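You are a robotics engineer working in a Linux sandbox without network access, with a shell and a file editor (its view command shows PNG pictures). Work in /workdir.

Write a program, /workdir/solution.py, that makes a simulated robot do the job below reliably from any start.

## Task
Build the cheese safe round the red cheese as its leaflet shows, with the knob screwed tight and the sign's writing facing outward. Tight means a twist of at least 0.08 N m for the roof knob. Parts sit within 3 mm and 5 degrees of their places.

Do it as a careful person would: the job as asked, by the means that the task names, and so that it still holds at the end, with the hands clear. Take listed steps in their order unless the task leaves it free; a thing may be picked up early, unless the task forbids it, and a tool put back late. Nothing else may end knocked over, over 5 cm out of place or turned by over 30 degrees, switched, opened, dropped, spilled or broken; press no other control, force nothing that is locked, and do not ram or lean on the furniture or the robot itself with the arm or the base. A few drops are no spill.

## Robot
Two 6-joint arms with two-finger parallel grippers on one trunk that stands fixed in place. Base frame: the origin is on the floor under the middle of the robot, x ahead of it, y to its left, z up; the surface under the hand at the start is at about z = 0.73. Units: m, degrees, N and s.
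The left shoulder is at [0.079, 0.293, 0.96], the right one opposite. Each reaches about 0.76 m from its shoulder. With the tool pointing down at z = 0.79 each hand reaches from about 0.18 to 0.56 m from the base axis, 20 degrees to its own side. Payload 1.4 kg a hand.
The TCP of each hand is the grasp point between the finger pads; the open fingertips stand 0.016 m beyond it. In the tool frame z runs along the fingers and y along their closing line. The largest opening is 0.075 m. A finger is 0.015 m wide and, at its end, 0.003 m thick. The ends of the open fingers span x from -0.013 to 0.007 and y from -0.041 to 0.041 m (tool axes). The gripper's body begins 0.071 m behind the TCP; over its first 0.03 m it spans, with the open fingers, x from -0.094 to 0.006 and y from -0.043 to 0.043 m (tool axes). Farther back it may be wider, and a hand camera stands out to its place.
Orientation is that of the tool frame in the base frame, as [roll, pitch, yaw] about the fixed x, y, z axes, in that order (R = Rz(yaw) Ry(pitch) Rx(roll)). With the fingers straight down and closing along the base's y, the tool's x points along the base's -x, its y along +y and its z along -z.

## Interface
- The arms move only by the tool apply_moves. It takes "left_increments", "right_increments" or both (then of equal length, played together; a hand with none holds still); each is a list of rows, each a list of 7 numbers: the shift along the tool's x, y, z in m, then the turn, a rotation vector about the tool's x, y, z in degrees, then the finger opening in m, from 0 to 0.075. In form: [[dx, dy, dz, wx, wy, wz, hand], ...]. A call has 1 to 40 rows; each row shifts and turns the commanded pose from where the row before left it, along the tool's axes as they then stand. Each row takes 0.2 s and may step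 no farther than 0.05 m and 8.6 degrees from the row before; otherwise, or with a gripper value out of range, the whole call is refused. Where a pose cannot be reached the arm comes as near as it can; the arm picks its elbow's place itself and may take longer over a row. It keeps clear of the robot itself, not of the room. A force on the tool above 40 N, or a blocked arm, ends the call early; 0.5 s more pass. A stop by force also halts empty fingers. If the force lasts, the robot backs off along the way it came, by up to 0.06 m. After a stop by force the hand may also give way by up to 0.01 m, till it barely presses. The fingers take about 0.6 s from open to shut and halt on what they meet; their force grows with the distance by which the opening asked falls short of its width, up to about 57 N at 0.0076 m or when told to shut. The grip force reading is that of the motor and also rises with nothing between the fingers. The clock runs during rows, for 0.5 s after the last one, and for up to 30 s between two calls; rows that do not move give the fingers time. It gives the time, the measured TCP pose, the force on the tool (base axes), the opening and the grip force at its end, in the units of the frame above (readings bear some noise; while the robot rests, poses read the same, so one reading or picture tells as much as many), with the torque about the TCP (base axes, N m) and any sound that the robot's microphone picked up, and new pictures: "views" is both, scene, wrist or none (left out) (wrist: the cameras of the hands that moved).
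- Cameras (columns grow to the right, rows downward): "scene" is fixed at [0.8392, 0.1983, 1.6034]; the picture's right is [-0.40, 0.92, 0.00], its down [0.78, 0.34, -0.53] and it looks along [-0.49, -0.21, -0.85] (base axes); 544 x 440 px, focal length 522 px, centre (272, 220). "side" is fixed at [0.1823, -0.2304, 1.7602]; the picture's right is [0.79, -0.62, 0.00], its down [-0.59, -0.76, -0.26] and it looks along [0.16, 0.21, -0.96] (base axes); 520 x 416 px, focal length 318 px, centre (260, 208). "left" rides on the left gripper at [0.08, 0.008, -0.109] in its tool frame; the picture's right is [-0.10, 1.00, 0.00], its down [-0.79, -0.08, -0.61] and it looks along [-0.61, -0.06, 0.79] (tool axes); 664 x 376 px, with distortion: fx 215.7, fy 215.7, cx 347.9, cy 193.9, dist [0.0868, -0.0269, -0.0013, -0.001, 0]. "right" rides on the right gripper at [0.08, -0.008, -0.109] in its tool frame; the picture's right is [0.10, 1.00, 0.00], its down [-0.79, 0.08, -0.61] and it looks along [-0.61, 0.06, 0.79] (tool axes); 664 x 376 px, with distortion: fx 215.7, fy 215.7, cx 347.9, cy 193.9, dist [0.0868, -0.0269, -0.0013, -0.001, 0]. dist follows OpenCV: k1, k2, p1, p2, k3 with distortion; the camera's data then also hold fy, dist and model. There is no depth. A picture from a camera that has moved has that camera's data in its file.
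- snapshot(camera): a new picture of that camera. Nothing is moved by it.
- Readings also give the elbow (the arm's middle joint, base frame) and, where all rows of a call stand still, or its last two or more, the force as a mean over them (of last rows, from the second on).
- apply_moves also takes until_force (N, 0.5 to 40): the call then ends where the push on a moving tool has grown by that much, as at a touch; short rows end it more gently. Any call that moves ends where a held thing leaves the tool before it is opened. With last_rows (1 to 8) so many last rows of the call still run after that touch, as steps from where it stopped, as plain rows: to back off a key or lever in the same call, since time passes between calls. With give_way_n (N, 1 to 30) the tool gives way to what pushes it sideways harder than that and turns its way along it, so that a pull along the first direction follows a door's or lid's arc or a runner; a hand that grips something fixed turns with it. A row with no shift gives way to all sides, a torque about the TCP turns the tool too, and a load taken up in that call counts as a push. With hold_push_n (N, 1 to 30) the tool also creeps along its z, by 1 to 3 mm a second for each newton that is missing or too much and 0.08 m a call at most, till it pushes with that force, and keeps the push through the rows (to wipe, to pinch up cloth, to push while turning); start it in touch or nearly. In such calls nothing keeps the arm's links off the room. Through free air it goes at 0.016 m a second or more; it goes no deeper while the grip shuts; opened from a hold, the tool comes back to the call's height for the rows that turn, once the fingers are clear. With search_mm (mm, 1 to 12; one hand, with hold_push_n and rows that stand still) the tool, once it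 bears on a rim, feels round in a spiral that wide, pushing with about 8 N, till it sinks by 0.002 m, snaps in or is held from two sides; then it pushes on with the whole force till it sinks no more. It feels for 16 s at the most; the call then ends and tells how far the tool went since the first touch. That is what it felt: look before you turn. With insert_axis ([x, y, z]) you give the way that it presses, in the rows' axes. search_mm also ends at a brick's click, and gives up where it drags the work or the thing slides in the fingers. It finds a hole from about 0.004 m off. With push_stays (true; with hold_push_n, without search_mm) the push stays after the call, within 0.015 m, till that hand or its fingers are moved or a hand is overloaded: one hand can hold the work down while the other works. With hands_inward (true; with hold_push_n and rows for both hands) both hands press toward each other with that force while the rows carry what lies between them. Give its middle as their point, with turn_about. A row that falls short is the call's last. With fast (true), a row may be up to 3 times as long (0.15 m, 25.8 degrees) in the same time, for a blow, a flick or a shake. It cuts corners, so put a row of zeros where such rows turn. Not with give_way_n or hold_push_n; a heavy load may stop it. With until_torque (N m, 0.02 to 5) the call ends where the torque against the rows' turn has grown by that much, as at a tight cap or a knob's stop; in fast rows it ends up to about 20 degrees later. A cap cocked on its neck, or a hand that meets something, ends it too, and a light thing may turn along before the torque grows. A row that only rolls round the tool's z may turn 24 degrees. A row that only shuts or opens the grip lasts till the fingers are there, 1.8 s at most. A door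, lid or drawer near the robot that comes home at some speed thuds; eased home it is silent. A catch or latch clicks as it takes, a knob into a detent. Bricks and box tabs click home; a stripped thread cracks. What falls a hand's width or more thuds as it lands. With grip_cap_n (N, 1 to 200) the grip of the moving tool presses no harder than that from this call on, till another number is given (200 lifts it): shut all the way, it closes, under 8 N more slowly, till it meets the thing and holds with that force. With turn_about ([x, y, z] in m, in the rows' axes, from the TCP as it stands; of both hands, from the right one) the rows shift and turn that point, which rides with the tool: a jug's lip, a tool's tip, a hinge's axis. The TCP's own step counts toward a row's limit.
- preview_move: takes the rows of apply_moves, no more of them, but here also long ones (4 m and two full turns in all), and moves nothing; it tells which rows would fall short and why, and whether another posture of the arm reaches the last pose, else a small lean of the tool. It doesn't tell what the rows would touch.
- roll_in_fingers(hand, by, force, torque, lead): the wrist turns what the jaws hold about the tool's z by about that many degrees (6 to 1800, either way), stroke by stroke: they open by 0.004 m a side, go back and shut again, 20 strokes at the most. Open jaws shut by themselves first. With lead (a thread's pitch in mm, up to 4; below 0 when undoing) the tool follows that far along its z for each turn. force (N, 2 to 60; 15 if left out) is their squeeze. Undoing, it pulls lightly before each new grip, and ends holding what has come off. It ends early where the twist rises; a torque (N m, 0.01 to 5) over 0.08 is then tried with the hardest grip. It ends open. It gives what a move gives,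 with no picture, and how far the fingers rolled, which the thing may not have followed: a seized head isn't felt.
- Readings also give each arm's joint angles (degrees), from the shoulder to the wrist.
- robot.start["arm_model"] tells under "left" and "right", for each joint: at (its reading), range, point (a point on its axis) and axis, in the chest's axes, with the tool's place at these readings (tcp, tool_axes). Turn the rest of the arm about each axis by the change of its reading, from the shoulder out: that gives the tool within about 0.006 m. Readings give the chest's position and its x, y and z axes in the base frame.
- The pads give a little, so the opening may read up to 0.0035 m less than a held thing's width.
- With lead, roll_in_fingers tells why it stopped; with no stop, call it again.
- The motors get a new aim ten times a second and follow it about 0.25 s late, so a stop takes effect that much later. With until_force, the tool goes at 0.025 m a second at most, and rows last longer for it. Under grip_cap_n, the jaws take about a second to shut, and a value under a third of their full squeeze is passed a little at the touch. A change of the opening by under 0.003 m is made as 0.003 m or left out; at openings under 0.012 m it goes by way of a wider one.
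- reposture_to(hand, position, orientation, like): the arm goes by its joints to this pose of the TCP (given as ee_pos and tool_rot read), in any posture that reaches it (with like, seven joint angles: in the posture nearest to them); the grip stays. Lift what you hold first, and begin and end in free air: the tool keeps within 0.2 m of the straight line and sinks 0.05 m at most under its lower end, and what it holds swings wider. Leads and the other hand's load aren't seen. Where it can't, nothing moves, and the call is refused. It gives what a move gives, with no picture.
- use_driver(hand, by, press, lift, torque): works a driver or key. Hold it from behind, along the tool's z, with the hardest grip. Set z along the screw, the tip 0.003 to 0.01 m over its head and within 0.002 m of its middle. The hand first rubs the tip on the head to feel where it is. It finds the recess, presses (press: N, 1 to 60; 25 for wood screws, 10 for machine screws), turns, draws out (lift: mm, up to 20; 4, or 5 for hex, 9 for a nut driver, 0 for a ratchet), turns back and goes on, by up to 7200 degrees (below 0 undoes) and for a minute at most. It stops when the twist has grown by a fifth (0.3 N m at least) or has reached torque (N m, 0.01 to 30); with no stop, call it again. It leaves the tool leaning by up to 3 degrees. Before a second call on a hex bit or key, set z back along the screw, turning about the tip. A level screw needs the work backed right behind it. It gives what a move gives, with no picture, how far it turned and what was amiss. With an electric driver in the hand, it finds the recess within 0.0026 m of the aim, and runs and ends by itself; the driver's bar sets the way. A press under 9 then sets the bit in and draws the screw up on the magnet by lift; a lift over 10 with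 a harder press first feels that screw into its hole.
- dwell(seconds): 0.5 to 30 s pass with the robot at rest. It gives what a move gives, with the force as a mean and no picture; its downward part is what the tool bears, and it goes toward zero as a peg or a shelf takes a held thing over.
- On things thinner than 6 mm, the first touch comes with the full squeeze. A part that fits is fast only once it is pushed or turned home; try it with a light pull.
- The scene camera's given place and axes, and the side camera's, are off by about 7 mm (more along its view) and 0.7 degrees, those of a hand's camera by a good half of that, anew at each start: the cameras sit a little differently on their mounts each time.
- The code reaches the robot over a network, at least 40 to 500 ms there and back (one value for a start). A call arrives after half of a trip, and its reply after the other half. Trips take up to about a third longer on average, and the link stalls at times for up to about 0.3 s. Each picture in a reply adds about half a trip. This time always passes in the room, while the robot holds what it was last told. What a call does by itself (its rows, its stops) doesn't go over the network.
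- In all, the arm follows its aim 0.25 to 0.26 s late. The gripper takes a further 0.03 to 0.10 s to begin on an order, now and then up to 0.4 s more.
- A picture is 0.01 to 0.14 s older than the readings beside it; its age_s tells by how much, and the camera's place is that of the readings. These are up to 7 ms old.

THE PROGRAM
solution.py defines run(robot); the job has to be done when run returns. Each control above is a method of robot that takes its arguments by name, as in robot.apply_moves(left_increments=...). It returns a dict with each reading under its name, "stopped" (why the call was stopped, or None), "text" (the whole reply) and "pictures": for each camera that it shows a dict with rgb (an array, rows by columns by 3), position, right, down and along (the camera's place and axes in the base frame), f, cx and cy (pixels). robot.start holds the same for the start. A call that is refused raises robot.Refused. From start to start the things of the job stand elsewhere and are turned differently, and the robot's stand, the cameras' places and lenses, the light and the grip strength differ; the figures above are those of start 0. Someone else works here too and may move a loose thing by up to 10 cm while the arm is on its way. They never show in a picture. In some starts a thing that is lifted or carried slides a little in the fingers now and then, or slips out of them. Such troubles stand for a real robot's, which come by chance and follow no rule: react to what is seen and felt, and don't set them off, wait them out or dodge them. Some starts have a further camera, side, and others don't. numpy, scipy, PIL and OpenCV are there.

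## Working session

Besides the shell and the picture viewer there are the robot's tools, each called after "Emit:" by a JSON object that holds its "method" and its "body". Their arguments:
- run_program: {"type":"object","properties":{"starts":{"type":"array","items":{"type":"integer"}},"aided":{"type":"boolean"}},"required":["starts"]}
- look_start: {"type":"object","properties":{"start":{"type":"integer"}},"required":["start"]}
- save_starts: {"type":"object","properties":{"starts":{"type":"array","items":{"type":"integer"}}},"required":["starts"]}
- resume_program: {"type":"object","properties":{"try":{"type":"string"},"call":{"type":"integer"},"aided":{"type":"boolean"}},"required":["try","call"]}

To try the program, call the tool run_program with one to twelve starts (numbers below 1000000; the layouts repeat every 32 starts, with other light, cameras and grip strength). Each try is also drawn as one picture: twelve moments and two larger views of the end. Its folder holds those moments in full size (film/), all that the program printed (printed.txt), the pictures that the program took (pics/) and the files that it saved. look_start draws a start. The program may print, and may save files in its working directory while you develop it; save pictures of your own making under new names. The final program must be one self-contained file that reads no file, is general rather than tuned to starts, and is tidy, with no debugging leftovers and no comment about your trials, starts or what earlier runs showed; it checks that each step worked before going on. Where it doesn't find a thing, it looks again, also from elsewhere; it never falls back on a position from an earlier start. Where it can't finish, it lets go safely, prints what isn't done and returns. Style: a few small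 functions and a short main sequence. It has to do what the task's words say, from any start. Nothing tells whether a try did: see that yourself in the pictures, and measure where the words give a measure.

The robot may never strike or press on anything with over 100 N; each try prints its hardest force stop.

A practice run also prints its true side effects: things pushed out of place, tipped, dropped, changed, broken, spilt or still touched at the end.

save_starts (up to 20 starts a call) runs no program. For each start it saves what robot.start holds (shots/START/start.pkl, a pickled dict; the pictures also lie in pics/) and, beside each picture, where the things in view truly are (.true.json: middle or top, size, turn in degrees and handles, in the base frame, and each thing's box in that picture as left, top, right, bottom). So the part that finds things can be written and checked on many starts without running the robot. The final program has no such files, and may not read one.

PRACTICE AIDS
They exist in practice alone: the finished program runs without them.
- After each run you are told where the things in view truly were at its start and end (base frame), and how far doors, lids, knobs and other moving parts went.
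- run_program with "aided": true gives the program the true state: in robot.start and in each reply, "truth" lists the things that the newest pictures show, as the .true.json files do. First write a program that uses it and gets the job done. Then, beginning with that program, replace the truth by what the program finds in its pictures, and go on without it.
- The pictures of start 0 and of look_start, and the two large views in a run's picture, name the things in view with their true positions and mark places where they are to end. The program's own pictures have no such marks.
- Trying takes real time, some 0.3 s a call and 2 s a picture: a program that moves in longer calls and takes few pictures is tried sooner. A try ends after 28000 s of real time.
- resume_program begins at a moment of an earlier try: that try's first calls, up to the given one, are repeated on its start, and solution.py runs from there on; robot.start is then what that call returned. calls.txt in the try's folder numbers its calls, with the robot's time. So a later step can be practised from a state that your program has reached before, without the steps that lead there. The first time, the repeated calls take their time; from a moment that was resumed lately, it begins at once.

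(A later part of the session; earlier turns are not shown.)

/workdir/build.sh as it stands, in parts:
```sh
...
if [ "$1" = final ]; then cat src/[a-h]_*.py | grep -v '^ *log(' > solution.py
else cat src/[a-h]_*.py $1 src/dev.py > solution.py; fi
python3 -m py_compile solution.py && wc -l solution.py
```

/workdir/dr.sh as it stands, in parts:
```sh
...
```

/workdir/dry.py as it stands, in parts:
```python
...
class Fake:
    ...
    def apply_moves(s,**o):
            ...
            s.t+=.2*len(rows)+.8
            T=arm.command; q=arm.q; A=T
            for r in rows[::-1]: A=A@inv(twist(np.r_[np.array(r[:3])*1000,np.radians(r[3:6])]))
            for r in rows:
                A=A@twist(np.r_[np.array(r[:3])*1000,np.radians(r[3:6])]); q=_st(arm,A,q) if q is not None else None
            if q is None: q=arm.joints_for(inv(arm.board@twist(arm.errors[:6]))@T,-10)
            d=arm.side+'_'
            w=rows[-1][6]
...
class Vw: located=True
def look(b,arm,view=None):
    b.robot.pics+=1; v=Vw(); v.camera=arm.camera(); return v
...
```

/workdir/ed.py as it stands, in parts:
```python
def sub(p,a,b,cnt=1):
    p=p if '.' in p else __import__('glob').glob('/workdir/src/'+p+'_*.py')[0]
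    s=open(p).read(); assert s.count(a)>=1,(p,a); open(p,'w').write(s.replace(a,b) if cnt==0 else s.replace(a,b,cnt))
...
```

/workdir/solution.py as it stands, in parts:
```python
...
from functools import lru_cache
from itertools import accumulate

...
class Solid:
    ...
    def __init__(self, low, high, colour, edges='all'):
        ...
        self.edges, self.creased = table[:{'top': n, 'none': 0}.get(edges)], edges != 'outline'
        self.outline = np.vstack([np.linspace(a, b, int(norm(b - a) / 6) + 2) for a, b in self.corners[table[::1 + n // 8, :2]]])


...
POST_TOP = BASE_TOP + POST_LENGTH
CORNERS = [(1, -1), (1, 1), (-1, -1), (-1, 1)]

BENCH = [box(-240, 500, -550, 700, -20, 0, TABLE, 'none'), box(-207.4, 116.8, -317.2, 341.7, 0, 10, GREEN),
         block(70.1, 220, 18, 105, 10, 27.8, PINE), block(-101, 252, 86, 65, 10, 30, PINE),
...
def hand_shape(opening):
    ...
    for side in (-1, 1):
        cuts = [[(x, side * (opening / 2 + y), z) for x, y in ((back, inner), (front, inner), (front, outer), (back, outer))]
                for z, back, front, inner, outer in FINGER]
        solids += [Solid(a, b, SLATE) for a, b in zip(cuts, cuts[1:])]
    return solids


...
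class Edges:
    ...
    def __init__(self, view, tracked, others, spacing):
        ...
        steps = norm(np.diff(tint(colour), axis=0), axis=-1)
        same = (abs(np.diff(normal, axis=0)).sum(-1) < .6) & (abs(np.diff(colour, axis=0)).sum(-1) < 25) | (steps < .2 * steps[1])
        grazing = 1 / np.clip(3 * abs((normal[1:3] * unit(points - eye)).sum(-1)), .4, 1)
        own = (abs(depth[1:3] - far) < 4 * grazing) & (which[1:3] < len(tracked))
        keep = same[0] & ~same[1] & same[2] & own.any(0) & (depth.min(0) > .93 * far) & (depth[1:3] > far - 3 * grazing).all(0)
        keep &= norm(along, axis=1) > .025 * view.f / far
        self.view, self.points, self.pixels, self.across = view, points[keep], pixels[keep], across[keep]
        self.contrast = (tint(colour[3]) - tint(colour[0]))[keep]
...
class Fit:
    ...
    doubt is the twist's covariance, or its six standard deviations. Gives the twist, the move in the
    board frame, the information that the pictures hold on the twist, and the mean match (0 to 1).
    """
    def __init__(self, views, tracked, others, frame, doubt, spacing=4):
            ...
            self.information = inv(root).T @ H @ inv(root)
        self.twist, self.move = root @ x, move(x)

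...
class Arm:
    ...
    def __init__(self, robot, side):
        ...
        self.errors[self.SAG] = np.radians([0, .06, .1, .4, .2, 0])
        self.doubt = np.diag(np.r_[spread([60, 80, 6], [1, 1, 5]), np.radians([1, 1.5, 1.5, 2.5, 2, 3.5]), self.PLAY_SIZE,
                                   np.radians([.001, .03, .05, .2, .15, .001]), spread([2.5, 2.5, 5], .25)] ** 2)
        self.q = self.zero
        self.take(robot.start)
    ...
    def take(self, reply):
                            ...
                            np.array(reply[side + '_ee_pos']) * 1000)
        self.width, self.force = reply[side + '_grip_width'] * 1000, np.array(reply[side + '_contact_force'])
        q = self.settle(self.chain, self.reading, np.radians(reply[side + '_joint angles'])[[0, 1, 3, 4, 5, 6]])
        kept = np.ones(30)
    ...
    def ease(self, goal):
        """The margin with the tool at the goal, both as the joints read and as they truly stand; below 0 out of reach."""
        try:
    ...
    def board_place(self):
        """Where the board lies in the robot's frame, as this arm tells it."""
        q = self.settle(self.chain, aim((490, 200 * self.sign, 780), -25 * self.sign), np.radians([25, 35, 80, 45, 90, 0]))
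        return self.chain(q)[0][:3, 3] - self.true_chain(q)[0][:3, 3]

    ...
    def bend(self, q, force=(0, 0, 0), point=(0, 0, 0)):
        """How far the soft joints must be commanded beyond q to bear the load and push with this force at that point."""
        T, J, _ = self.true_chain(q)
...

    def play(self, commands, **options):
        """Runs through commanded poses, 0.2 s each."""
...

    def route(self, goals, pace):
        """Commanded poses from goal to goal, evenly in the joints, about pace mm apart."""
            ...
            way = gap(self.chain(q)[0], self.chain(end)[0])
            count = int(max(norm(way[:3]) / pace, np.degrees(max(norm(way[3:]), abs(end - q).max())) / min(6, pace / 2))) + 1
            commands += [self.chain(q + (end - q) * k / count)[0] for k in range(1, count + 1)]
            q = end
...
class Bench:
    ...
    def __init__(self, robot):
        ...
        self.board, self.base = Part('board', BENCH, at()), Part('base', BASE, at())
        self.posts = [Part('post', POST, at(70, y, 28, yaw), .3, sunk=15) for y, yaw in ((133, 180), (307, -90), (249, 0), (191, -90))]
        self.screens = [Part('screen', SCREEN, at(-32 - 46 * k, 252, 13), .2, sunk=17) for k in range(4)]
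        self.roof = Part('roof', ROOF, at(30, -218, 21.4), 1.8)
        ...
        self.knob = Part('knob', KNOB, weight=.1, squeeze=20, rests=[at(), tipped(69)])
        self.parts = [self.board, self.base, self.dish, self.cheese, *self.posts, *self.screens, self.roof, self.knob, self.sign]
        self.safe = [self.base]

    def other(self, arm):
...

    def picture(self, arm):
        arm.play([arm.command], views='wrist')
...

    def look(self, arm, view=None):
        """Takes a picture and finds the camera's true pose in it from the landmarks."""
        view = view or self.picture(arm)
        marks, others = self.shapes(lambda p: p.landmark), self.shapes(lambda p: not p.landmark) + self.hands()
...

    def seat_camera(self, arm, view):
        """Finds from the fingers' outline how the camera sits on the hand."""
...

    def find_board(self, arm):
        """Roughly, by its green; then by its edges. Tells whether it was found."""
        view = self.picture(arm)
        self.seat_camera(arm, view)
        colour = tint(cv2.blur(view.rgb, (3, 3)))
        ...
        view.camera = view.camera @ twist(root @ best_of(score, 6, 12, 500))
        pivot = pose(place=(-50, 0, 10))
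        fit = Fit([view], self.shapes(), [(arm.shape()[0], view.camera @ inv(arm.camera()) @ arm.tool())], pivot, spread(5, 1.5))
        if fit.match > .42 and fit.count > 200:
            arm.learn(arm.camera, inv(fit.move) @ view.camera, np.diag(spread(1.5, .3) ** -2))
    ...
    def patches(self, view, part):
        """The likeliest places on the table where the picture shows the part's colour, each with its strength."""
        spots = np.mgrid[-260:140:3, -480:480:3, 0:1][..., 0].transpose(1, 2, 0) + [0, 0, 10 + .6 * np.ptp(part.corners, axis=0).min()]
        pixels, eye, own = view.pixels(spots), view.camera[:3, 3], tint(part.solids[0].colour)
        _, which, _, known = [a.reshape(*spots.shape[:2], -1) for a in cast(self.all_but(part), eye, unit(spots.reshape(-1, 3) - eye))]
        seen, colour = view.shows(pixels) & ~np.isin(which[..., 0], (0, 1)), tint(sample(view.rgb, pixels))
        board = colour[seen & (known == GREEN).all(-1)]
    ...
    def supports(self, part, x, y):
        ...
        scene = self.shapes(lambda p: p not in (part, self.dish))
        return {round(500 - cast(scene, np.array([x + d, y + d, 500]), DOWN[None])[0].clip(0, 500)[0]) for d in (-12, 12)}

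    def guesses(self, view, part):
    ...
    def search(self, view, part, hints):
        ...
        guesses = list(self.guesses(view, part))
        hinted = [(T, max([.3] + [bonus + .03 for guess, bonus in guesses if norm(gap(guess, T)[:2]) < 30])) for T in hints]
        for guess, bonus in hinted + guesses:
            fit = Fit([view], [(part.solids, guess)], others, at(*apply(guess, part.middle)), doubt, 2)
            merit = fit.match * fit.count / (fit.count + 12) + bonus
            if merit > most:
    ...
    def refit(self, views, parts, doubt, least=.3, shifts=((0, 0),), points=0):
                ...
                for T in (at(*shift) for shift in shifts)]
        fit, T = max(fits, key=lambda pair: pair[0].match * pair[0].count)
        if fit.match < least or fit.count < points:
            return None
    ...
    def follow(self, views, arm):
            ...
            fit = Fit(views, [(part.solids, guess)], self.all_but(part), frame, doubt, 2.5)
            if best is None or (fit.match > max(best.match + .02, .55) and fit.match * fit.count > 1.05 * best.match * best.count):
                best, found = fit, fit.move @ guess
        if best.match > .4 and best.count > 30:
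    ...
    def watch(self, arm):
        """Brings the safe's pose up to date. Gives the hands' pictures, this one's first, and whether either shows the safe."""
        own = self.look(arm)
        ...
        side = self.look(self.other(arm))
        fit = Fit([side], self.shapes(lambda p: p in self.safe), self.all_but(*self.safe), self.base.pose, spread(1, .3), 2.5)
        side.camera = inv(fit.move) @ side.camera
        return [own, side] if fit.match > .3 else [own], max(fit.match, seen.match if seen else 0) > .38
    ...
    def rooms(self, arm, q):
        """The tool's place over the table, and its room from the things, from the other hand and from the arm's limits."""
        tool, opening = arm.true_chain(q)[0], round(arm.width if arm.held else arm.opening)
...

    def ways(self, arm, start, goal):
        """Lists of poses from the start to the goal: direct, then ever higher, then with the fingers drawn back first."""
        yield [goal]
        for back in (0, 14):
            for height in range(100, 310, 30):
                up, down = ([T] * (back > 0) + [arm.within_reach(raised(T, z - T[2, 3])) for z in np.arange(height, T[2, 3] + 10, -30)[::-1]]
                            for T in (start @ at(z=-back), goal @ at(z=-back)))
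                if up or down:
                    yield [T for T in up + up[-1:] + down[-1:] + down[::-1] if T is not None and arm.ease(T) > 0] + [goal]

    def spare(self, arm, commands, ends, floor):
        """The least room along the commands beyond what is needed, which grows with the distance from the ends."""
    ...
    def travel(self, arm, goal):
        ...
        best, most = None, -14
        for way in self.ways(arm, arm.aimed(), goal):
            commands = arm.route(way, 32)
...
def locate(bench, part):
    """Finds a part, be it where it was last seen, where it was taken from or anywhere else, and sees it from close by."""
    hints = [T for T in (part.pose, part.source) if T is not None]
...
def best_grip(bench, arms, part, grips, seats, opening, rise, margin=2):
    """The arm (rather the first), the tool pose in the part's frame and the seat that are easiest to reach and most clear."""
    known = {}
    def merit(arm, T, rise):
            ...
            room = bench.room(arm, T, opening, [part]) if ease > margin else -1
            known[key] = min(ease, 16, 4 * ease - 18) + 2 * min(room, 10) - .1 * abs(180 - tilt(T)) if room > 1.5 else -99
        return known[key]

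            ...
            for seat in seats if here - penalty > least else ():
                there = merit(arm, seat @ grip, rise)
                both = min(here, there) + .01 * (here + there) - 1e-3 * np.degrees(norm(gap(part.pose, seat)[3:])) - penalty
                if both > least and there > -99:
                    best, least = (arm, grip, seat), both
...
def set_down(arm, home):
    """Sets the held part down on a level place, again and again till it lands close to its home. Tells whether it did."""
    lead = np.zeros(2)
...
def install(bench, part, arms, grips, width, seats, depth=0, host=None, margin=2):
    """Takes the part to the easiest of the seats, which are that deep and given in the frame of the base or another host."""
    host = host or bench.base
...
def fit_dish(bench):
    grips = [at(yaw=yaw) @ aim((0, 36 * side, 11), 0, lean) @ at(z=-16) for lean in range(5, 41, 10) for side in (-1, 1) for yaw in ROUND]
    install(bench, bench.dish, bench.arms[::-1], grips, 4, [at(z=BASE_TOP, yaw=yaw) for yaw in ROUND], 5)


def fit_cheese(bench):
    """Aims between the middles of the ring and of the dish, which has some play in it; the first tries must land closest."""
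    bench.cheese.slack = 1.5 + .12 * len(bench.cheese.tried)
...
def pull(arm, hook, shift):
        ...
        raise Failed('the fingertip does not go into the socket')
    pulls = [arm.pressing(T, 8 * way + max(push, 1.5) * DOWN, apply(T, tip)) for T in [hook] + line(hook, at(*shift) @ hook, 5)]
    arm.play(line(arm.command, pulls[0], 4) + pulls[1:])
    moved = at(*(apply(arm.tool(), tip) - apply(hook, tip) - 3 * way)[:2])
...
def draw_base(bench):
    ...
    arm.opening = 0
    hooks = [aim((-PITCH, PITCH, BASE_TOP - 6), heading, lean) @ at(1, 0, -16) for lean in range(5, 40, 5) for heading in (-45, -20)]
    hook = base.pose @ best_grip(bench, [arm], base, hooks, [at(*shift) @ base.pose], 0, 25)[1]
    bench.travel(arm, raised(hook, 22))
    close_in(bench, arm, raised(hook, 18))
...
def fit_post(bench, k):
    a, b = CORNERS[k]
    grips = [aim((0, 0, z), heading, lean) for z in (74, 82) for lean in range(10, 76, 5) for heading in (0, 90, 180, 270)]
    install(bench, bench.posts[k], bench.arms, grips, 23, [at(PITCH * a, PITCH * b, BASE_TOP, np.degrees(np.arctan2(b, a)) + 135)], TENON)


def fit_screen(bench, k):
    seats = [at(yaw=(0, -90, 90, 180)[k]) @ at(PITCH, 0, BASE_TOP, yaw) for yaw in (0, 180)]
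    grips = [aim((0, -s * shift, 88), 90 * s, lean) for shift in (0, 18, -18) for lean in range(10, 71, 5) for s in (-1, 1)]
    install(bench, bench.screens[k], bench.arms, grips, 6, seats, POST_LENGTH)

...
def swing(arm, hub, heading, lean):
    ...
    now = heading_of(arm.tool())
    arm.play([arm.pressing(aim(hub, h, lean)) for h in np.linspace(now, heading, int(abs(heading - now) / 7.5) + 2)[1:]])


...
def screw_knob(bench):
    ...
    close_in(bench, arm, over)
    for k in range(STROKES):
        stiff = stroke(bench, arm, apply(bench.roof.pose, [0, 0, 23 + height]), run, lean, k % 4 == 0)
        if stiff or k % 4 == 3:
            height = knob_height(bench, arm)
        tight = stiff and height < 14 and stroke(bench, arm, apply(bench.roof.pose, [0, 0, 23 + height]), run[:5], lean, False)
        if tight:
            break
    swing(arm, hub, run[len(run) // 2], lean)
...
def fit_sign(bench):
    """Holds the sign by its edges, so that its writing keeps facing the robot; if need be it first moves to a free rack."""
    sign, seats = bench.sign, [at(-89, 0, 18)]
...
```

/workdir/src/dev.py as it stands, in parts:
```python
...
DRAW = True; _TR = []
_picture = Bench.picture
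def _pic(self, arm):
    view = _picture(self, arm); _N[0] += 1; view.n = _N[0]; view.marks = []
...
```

```bash
cd /workdir && cat > e7.py <<'EOF'
from ed import *
sub('a','''        self.outline = np.vstack([np.linspace(a, b, int(norm(b - a) / 6) + 2) for a, b in self.corners[table[::1 + n // 8, :2]]])
''','''        rims = self.corners[table[::1 + n // 8, :2]]
        self.outline = np.vstack([np.linspace(a, b, int(norm(b - a) / 6) + 2) for a, b in rims])
''')
sub('b','''        cuts = [[(x, side * (opening / 2 + y), z) for x, y in ((back, inner), (front, inner), (front, outer), (back, outer))]
                for z, back, front, inner, outer in FINGER]
''','''        cuts = [[(x, side * (opening / 2 + y), z) for x, y in zip((x0, x1, x1, x0), (y0, y0, y1, y1))]
                for z, x0, x1, y0, y1 in FINGER]
''')
sub('c','''        same = (abs(np.diff(normal, axis=0)).sum(-1) < .6) & (abs(np.diff(colour, axis=0)).sum(-1) < 25) | (steps < .2 * steps[1])
''','''        same = (abs(np.diff(normal, axis=0)).sum(-1) < .6) & (abs(np.diff(colour, axis=0)).sum(-1) < 25)
        same |= steps < .2 * steps[1]
''')
sub('c','''        keep = same[0] & ~same[1] & same[2] & own.any(0) & (depth.min(0) > .93 * far) & (depth[1:3] > far - 3 * grazing).all(0)
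        keep &= norm(along, axis=1) > .025 * view.f / far
''','''        bare = (depth.min(0) > .93 * far) & (depth[1:3] > far - 3 * grazing).all(0)
        keep = same[0] & ~same[1] & same[2] & own.any(0) & bare & (norm(along, axis=1) > .025 * view.f / far)
''')
sub('d','''        self.doubt = np.diag(np.r_[spread([60, 80, 6], [1, 1, 5]), np.radians([1, 1.5, 1.5, 2.5, 2, 3.5]), self.PLAY_SIZE,
                                   np.radians([.001, .03, .05, .2, .15, .001]), spread([2.5, 2.5, 5], .25)] ** 2)
''','''        offsets, sags = np.radians([[1, 1.5, 1.5, 2.5, 2, 3.5], [.001, .03, .05, .2, .15, .001]])
        self.doubt = np.diag(np.r_[spread([60, 80, 6], [1, 1, 5]), offsets, self.PLAY_SIZE, sags,
                                   spread([2.5, 2.5, 5], .25)] ** 2)
''')
sub('d','''"""The margin with the tool at the goal, both as the joints read and as they truly stand; below 0 out of reach."""''',
 '''"""The margin at the goal, both as the joints read and as they truly stand; below 0 if out of reach."""''')
sub('d','''        q = self.settle(self.chain, aim((490, 200 * self.sign, 780), -25 * self.sign), np.radians([25, 35, 80, 45, 90, 0]))
''','''        probe = aim((490, 200 * self.sign, 780), -25 * self.sign)
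        q = self.settle(self.chain, probe, np.radians([25, 35, 80, 45, 90, 0]))
''')
sub('d','''"""How far the soft joints must be commanded beyond q to bear the load and push with this force at that point."""''',
 '''"""How far the soft joints must be commanded beyond q to bear the load and to push so at that point."""''')
sub('d','''            count = int(max(norm(way[:3]) / pace, np.degrees(max(norm(way[3:]), abs(end - q).max())) / min(6, pace / 2))) + 1
''','''            turn = np.degrees(max(norm(way[3:]), abs(end - q).max()))
            count = int(max(norm(way[:3]) / pace, turn / min(6, pace / 2))) + 1
''')
sub('e','''        self.posts = [Part('post', POST, at(70, y, 28, yaw), .3, sunk=15) for y, yaw in ((133, 180), (307, -90), (249, 0), (191, -90))]
''','''        self.posts = [Part('post', POST, at(70, y, 28, yaw), .3, sunk=15) for y, yaw in POST_RACK]
''')
sub('b','''CORNERS = [(1, -1), (1, 1), (-1, -1), (-1, 1)]
''','''CORNERS = [(1, -1), (1, 1), (-1, -1), (-1, 1)]
POST_RACK = [(133, 180), (307, -90), (249, 0), (191, -90)]  # y and turn of each post in its rack on the board
''')
sub('e','''        self.parts = [self.board, self.base, self.dish, self.cheese, *self.posts, *self.screens, self.roof, self.knob, self.sign]
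''','''        self.parts = [self.board, self.base, self.dish, self.cheese, *self.posts, *self.screens,
                      self.roof, self.knob, self.sign]
''')
sub('e','''        pivot = pose(place=(-50, 0, 10))
        fit = Fit([view], self.shapes(), [(arm.shape()[0], view.camera @ inv(arm.camera()) @ arm.tool())], pivot, spread(5, 1.5))
''','''        hand = arm.shape()[0], view.camera @ inv(arm.camera()) @ arm.tool()
        fit = Fit([view], self.shapes(), [hand], at(-50, 0, BOARD_TOP), spread(5, 1.5))
''')
sub('e','''        spots = np.mgrid[-260:140:3, -480:480:3, 0:1][..., 0].transpose(1, 2, 0) + [0, 0, 10 + .6 * np.ptp(part.corners, axis=0).min()]
        pixels, eye, own = view.pixels(spots), view.camera[:3, 3], tint(part.solids[0].colour)
        _, which, _, known = [a.reshape(*spots.shape[:2], -1) for a in cast(self.all_but(part), eye, unit(spots.reshape(-1, 3) - eye))]
''','''        height = BOARD_TOP + .6 * np.ptp(part.corners, axis=0).min()
        spots = np.mgrid[-260:140:3, -480:480:3, 0:1][..., 0].transpose(1, 2, 0) + [0, 0, height]
        pixels, eye, own = view.pixels(spots), view.camera[:3, 3], tint(part.solids[0].colour)
        hits = cast(self.all_but(part), eye, unit(spots.reshape(-1, 3) - eye))
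        _, which, _, known = [a.reshape(*spots.shape[:2], -1) for a in hits]
''')
sub('e','''        return {round(500 - cast(scene, np.array([x + d, y + d, 500]), DOWN[None])[0].clip(0, 500)[0]) for d in (-12, 12)}
''','''        drops = [cast(scene, np.array([x + d, y + d, 500]), DOWN[None])[0][0] for d in (-12, 12)]
        return {round(500 - min(drop, 500)) for drop in drops}
''')
sub('e','''        hinted = [(T, max([.3] + [bonus + .03 for guess, bonus in guesses if norm(gap(guess, T)[:2]) < 30])) for T in hints]
''','''        hinted = [(T, max([.3] + [bonus + .03 for guess, bonus in guesses if norm(gap(guess, T)[:2]) < 30]))
                  for T in hints]
''')
sub('e','''            if best is None or (fit.match > max(best.match + .02, .55) and fit.match * fit.count > 1.05 * best.match * best.count):
''','''            if best is None or (fit.match > max(best.match + .02, .55) and fit.support > 1.05 * best.support):
''')
sub('e','''        fit, T = max(fits, key=lambda pair: pair[0].match * pair[0].count)
''','''        fit, T = max(fits, key=lambda pair: pair[0].support)
''')
sub('c','''self.twist, self.move = root @ x, move(x)''','''self.twist, self.move, self.support = root @ x, move(x), self.match * self.count''')
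sub('e','''merit = fit.match * fit.count / (fit.count + 12) + bonus''','''merit = fit.support / (fit.count + 12) + bonus''')
sub('c','''board frame, the information that the pictures hold on the twist, and the mean match (0 to 1).''',
 '''board frame, the information that the pictures hold on the twist, the count of edge points, their mean
    match (0 to 1) and its sum, the support.''')
sub('e','''"""Brings the safe's pose up to date. Gives the hands' pictures, this one's first, and whether either shows the safe."""''',
 '''"""Brings the safe's pose up to date. Gives both hands' pictures, this one's first, and whether it shows."""''')
sub('e','''        fit = Fit([side], self.shapes(lambda p: p in self.safe), self.all_but(*self.safe), self.base.pose, spread(1, .3), 2.5)
''','''        safe = self.shapes(lambda p: p in self.safe)
        fit = Fit([side], safe, self.all_but(*self.safe), self.base.pose, spread(1, .3), 2.5)
''')
sub('e','''"""The tool's place over the table, and its room from the things, from the other hand and from the arm's limits."""''',
 '''"""The tool's place over the table, and its room from the things, the other hand and the arm's limits."""''')
sub('e','''        """Lists of poses from the start to the goal: direct, then ever higher, then with the fingers drawn back first."""
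        yield [goal]
        for back in (0, 14):
            for height in range(100, 310, 30):
                up, down = ([T] * (back > 0) + [arm.within_reach(raised(T, z - T[2, 3])) for z in np.arange(height, T[2, 3] + 10, -30)[::-1]]
                            for T in (start @ at(z=-back), goal @ at(z=-back)))
                if up or down:
                    yield [T for T in up + up[-1:] + down[-1:] + down[::-1] if T is not None and arm.ease(T) > 0] + [goal]
''','''        """Lists of poses from start to goal: direct, then ever higher, then with the fingers drawn back first."""
        def climb(T, back, height):
            T = T @ at(z=-back)
            rises = np.arange(height - T[2, 3], 10, -30)[::-1]
            return [T] * (back > 0) + [arm.within_reach(raised(T, rise)) for rise in rises]
        yield [goal]
        for back, height in product((0, 14), range(100, 310, 30)):
            up, down = climb(start, back, height), climb(goal, back, height)
            if up or down:
                way = up + up[-1:] + down[-1:] + down[::-1]
                yield [T for T in way if T is not None and arm.ease(T) > 0] + [goal]
''')
sub('a','from itertools import accumulate','from itertools import accumulate, product')
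sub('f','''"""Finds a part, be it where it was last seen, where it was taken from or anywhere else, and sees it from close by."""''',
 '''"""Finds a part where it was last seen, where it was taken from or anywhere else, and sees it from close by."""''')
sub('f','''"""The arm (rather the first), the tool pose in the part's frame and the seat that are easiest to reach and most clear."""''',
 '''"""The arm (rather the first), the tool pose in the part's frame and the seat that are easiest and most clear."""''')
sub('f','''            known[key] = min(ease, 16, 4 * ease - 18) + 2 * min(room, 10) - .1 * abs(180 - tilt(T)) if room > 1.5 else -99
''','''            lean = 180 - tilt(T)
            known[key] = min(ease, 16, 4 * ease - 18) + 2 * min(room, 10) - .1 * lean if room > 1.5 else -99
''')
sub('f','''                there = merit(arm, seat @ grip, rise)
                both = min(here, there) + .01 * (here + there) - 1e-3 * np.degrees(norm(gap(part.pose, seat)[3:])) - penalty
''','''                there, turn = merit(arm, seat @ grip, rise), np.degrees(norm(gap(part.pose, seat)[3:]))
                both = min(here, there) + .01 * (here + there) - 1e-3 * turn - penalty
''')
sub('f','''"""Sets the held part down on a level place, again and again till it lands close to its home. Tells whether it did."""''',
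 '''"""Sets the held part down on a level place till it lands close to its home. Tells whether it did."""''')
sub('f','''"""Takes the part to the easiest of the seats, which are that deep and given in the frame of the base or another host."""''',
 '''"""Takes the part to the easiest of the seats, which are that deep and given in the frame of the base or host."""''')
sub('g','''    grips = [at(yaw=yaw) @ aim((0, 36 * side, 11), 0, lean) @ at(z=-16) for lean in range(5, 41, 10) for side in (-1, 1) for yaw in ROUND]
''','''    grips = [at(yaw=yaw) @ aim((0, 36 * side, 11), 0, lean) @ at(z=-16)
             for lean, side, yaw in product(range(5, 41, 10), (-1, 1), ROUND)]
''')
sub('g','''"""Aims between the middles of the ring and of the dish, which has some play in it; the first tries must land closest."""''',
 '''"""Aims between the middles of the ring and of the dish, which has some play in it; at first most closely."""''')
sub('g','''    pulls = [arm.pressing(T, 8 * way + max(push, 1.5) * DOWN, apply(T, tip)) for T in [hook] + line(hook, at(*shift) @ hook, 5)]
''','''    force = 8 * way + max(push, 1.5) * DOWN
    pulls = [arm.pressing(T, force, apply(T, tip)) for T in [hook] + line(hook, at(*shift) @ hook, 5)]
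''')
sub('g','''    hooks = [aim((-PITCH, PITCH, BASE_TOP - 6), heading, lean) @ at(1, 0, -16) for lean in range(5, 40, 5) for heading in (-45, -20)]
''','''    hooks = [aim((-PITCH, PITCH, BASE_TOP - 6), heading, lean) @ at(1, 0, -16)
             for lean, heading in product(range(5, 40, 5), (-45, -20))]
''')
sub('g','''    grips = [aim((0, 0, z), heading, lean) for z in (74, 82) for lean in range(10, 76, 5) for heading in (0, 90, 180, 270)]
    install(bench, bench.posts[k], bench.arms, grips, 23, [at(PITCH * a, PITCH * b, BASE_TOP, np.degrees(np.arctan2(b, a)) + 135)], TENON)
''','''    seat = at(PITCH * a, PITCH * b, BASE_TOP, np.degrees(np.arctan2(b, a)) + 135)
    grips = [aim((0, 0, z), heading, lean) for z, lean, heading in product((74, 82), range(10, 76, 5), ROUND[::3])]
    install(bench, bench.posts[k], bench.arms, grips, 23, [seat], TENON)
''')
sub('g','''    grips = [aim((0, -s * shift, 88), 90 * s, lean) for shift in (0, 18, -18) for lean in range(10, 71, 5) for s in (-1, 1)]
''','''    grips = [aim((0, -side * shift, 88), 90 * side, lean)
             for shift, lean, side in product((0, 18, -18), range(10, 71, 5), (-1, 1))]
''')
sub('g','''    arm.play([arm.pressing(aim(hub, h, lean)) for h in np.linspace(now, heading, int(abs(heading - now) / 7.5) + 2)[1:]])
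''','''    headings = np.linspace(now, heading, int(abs(heading - now) / 7.5) + 2)[1:]
    arm.play([arm.pressing(aim(hub, h, lean)) for h in headings])
''')
sub('g','''    for k in range(STROKES):
        stiff = stroke(bench, arm, apply(bench.roof.pose, [0, 0, 23 + height]), run, lean, k % 4 == 0)
        if stiff or k % 4 == 3:
            height = knob_height(bench, arm)
        tight = stiff and height < 14 and stroke(bench, arm, apply(bench.roof.pose, [0, 0, 23 + height]), run[:5], lean, False)
''','''    for k in range(STROKES):
        stiff = stroke(bench, arm, hub, run, lean, k % 4 == 0)
        if stiff or k % 4 == 3:
            height = knob_height(bench, arm)
            hub = apply(bench.roof.pose, [0, 0, 23 + height])
        tight = stiff and height < 14 and stroke(bench, arm, hub, run[:5], lean, False)
''')
sub('g','''"""Holds the sign by its edges, so that its writing keeps facing the robot; if need be it first moves to a free rack."""''',
 '''"""Holds the sign by its edges, so that its writing keeps facing the robot; if need be by way of a free rack."""''')
EOF
python3 e7.py && ./build.sh final && awk 'length>120{print FILENAME":"FNR": "length": "$0}' solution.py | cut -c1-220; grep -n "hub" solution.py
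```

```text
1461 solution.py
1327:def sweep(bench, hub):
1332:            run = [h for h in range(126, -127, -7) if arm.ease(aim(hub, h, lean)) > 8]
1339:def swing(arm, hub, heading, lean):
1343:    arm.play([arm.pressing(aim(hub, h, lean)) for h in headings])
1346:def stroke(bench, arm, hub, run, lean, look):
1348:    start = aim(hub, run[0], lean)
1349:    swing(arm, hub, run[0], lean)
1359:        arm.play([arm.pressing(aim(hub, h, lean), 2 * DOWN, hub) for h in headings])
1363:    arm.play(line(arm.command, arm.pressing(aim(hub, headings[-1], lean)), 8))
1380:    hub = apply(bench.roof.pose, [0, 0, 23 + height])
1381:    arm, lean, run = sweep(bench, hub)
1384:    over = aim(hub, run[len(run) // 2], lean)
1388:        stiff = stroke(bench, arm, hub, run, lean, k % 4 == 0)
1391:            hub = apply(bench.roof.pose, [0, 0, 23 + height])
1392:        tight = stiff and height < 14 and stroke(bench, arm, hub, run[:5], lean, False)
1395:    swing(arm, hub, run[len(run) // 2], lean)
```

```bash
cd /workdir && cat > unused.py <<'EOF'
import ast,re,builtins
src=open('solution.py').read(); tree=ast.parse(src)
loads={n.id for n in ast.walk(tree) if isinstance(n,ast.Name) and isinstance(n.ctx,ast.Load)}
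attrs={n.attr for n in ast.walk(tree) if isinstance(n,ast.Attribute) and isinstance(n.ctx,ast.Load)}
stores={n.id for n in ast.walk(tree) if isinstance(n,ast.Name) and isinstance(n.ctx,ast.Store)}|{n.name for n in ast.walk(tree) if isinstance(n,(ast.FunctionDef,ast.ClassDef))}|{a.arg for n in ast.walk(tree) if isinstance(n,ast.arguments) for a in n.args+[x for x in (n.vararg,n.kwarg) if x]+n.kwonlyargs}|{(a.asname or a.name).split('.')[0] for n in ast.walk(tree) if isinstance(n,(ast.Import,ast.ImportFrom)) for a in n.names}|{n.name for n in ast.walk(tree) if isinstance(n,ast.ExceptHandler)}
print('undefined',loads-stores-set(dir(builtins)))
print('unused',stores-loads-attrs)
print('unused attrs',{n.attr for n in ast.walk(tree) if isinstance(n,ast.Attribute) and isinstance(n.ctx,ast.Store)}-attrs)
for f in ast.walk(tree):
    if isinstance(f,ast.FunctionDef):
        l={n.id for n in ast.walk(f) if isinstance(n,ast.Name) and isinstance(n.ctx,ast.Load)}
        s={n.id for n in ast.walk(f) if isinstance(n,ast.Name) and isinstance(n.ctx,ast.Store)}|{a.arg for a in f.args.args}
        if s-l-{'_'}: print(f.name,s-l-{'_'})
print(sorted(((f.end_lineno-f.lineno+1,f.name) for f in ast.walk(tree) if isinstance(f,ast.FunctionDef)),reverse=True)[:12])
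EOF
python3 unused.py; grep -nE 'log\(|show\(|off\(|truth|OPT|open\(' solution.py; time ERR=3 ./dr.sh 3 24
```

```text
undefined set()
unused {None, '_', '__init__'}
unused attrs {'force'}
picture {'self'}
seat_camera {'self'}
ways {'self'}
[(28, 'find_board'), (28, 'best_grip'), (26, '__init__'), (24, '__init__'), (23, 'play'), (22, 'try_round'), (22, 'screw_knob'), (22, 'cast'), (21, 'pick'), (21, '__init__'), (20, 'stroke'), (20, 'patches')]
262:    red, green, blue = np.moveaxis(np.log(rgb + 12), -1, 0)

start 3 [535. -72. 730.] dr27 drag [-57.53 69.21 0. ] bl35 FAILED drawing the base near the base did not come along sim 79 s, 17 pictures, cpu 6 s 
start 24 [ 435. -122. 730.] dr27 drag [-0. 0. 0.] cr29 pl31 pl32 pl33 pl35 sl30 sr35 sl33 sl34 rr36 kr34 right 15 126 -77 grip sign sl25 sr25 sim 757 s, 123 pictures, cpu 55 s 
real	1m1.573s
user	1m1.346s
sys	0m0.127s
```

```bash
cd /workdir && OMP_NUM_THREADS=1 ERR=3 python3 dry.py -v 3 2>&1 | sed -n '/drawing/,$p' | cut -c1-200 | head -40; cat plan.py | head -40
```

```text
== drawing the base near
   drag [-57.53  69.21   0.  ]
   travel right spare 0.0 19
   grip base left [-65.  65.  44.] lean 10 head -45 -45 merit 35
   travel left spare 0.0 13
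   hooked 1 [ 0.01 -0.05 18.  ]
   hooked 2 [-0.33  0.27 -0.69]
   moved [ 1.22 -1.78]
   travel left spare 0.0 4
   base [ 1.22 -1.78  0.    0.    0.    0.  ] 
   dish at [0. 0.] 
   FAILED drawing the base near the base did not come along
   sim 79 s, 17 pictures, cpu 6 s
# plan-only test: plan.py layouts errsamples
import os,sys,json,time
from lib import *
import lib
G=lib.__dict__; OUT=[]
def log(*a):
    if a[0]=='grip': OUT.append((a[1][:2]+':'+(a[2][0]+'^'*int(a[3][2]==82)+a[4][5:]+'m'+a[6][6:] if len(a)>2 else 'X')) if 'sweep' not in a[0] else '')
    if a[0]=='grip sweep': OUT.append('sw:%s%d'%(a[1][0],a[3]-a[4]))
G['log']=log
ERR=pickle.load(open('errs.pkl','rb'))
def set_errors(b,o,i):
    row=ERR[i%len(ERR)]
    for a in b.arms:
        if i<len(ERR): T,e=row[a.side]; e=e.copy()
        else:
            T,e=row[b.other(a).side]; M=np.diag([1,-1,1,1]); T=M@T@M; e=e.copy(); e[10:12]*=-1
        e[:6]=0; e[12:18]=0; a.errors=e; a.board=at(*o)@T; a.site=at(*o)
def truth_of(k):
    tr={}
    for f in glob.glob('shots/%d/pics/*.true.json'%k):
        for t in json.load(open(f))['things']: tr[t['name']]=t
    return tr,np.array(tr['green work board']['centre'])*[1000,1000,0]+[45,-12,730]
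def install(bench,part,arms,grips,width,seats,depth=0,host=None,margin=2):
    host=host or bench.base
    plan=G['best_grip'](bench,arms,part,grips,[host.pose@s for s in seats],min(width+20,75),depth+23,margin)
    part.pose=plan[2]
    if host is bench.base: bench.safe.append(part)
def draw(b):
    s=drag(b); OUT.append('D%d'%norm(s))
    if norm(s)>=15:
        for p in b.safe: p.pose=at(*s)@p.pose
def screw(b):
    arm,lean,run=sweep(b,apply(b.roof.pose,[0,0,38])); log('grip sweep',arm.side,lean,run[0],run[-1]); b.knob.pose=raised(b.knob.pose,-6)
if __name__=='__main__':
  G['install']=install
  for k in eval(sys.argv[1]):
    for i in eval(sys.argv[2]):
        b=Bench(FakeRobot(pickle.load(open('shots/%d/start.pkl'%k,'rb')))); tr,o=truth_of(k); set_errors(b,o,i); OUT.clear(); t0=time.time()
        for p,n in((b.knob,'roof knob'),(b.dish,'cheese dish'),(b.cheese,'waxed cheese truckle')):
            t=tr[n]; c=np.array(t['centre'])*1000-o
```

```bash
cd /workdir && cat > e8.py <<'EOF'
from ed import *
import re
def cut(p,a,b):
    p=__import__('glob').glob('/workdir/src/'+p+'_*.py')[0]
    s=open(p).read(); i=s.index(a); j=s.index(b,i); open(p,'w').write(s[:i]+s[j:]); return s[i:j]
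def own(t): return re.sub(r'\barm\.', 'self.', t.replace('(self, arm, ','(self, ').replace('(self, arm)','(self)'))
pic=own(cut('e','    def picture(self, arm)','    def look('))
seat=own(cut('e','    def seat_camera(','    def find_board('))
ways=own(cut('e','    def ways(','    def spare('))
sub('d','    def play(self',pic.replace('def picture(self):\n','def picture(self):\n')+seat+'    def play(self')
sub('d','    def route(self',ways+'    def route(self')
sub('e','self.picture(arm)','arm.picture()',0)
sub('e','self.seat_camera(arm, view)','arm.seat_camera(view)')
sub('e','self.ways(arm, arm.aimed(), goal)','arm.ways(arm.aimed(), goal)')
sub('d',"        self.width, self.force = reply[side + '_grip_width'] * 1000, np.array(reply[side + '_contact_force'])\n","        self.width = reply[side + '_grip_width'] * 1000\n")
d='src/dev.py'
sub(d,"_picture = Bench.picture\ndef _pic(self, arm):\n    view = _picture(self, arm);","_picture = Arm.picture; _B = []\nArm.force = property(lambda a: np.array(a.reply[a.side + '_contact_force']))\ndef _pic(arm):\n    self = _B[-1]; view = _picture(arm);")
sub(d,"Bench.picture = _pic","Arm.picture = _pic")
sub(d,"    else: bench = Bench(robot)\n","    else: bench = Bench(robot)\n    _B.append(bench)\n")
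sub('dry.py','''            T=arm.command; q=arm.q; A=T
            for r in rows[::-1]: A=A@inv(twist(np.r_[np.array(r[:3])*1000,np.radians(r[3:6])]))
''','''            q=arm.q; A=arm.command
''')
sub('dry.py',"            if q is None: q=arm.j","            T=A\n            if q is None: q=arm.j")
EOF
python3 e8.py && ./build.sh final && python3 unused.py && sed -n '/def picture/,/def play/p;/def ways/,/def route/p' solution.py && time ERR=3 ./dr.sh 3 16
```

```text
1461 solution.py
undefined set()
unused {None, '__init__', '_'}
unused attrs set()
[(28, 'find_board'), (28, 'best_grip'), (26, '__init__'), (24, '__init__'), (23, 'play'), (22, 'try_round'), (22, 'screw_knob'), (22, 'cast'), (21, 'pick'), (21, '__init__'), (20, 'stroke'), (20, 'patches')]
    def picture(self):
        self.play([self.command], views='wrist')
        return View(self.reply['pictures'][self.side], self.camera())

    def seat_camera(self, view):
        """Finds from the fingers' outline how the camera sits on the hand."""
        def seat(errors):
            return self.mount @ twist(errors[self.SEAT])
        view.camera = self.camera()
        fit = Fit([view], [self.shape()], [], view.camera, self.expect(seat)[1] + np.diag(spread(.5, .05) ** 2), 3)
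        if fit.match > .35:
            self.learn(seat, seat(self.errors) @ inv(twist(fit.twist)), fit.information / 4)
        view.camera = self.camera()

    def play(self, commands, **options):
    def ways(self, start, goal):
        """Lists of poses from start to goal: direct, then ever higher, then with the fingers drawn back first."""
        def climb(T, back, height):
            T = T @ at(z=-back)
            rises = np.arange(height - T[2, 3], 10, -30)[::-1]
            return [T] * (back > 0) + [self.within_reach(raised(T, rise)) for rise in rises]
        yield [goal]
        for back, height in product((0, 14), range(100, 310, 30)):
            up, down = climb(start, back, height), climb(goal, back, height)
            if up or down:
                way = up + up[-1:] + down[-1:] + down[::-1]
                yield [T for T in way if T is not None and self.ease(T) > 0] + [goal]

    def route(self, goals, pace):

start 3 [535. -72. 730.] dr27 drag [-57.53 69.21 0. ] bl35 cr25 pl31 pl33 pl34 pl34 sl30 sl33 sl34 sl34 rr35 kr35 right 45 112 -42 sl29 sim 708 s, 119 pictures, cpu 67 s 
start 16 [ 535. -122. 730.] dr27 drag [-57.53 69.21 0. ] bl30 cr29 pl31 pl32 pl33 pl33 sl27 sl31 sl34 sl34 rr35 kr23 right 15 105 -49 sl28 sim 719 s, 120 pictures, cpu 65 s 
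real	2m12.835s
user	2m12.727s
sys	0m0.072s
```

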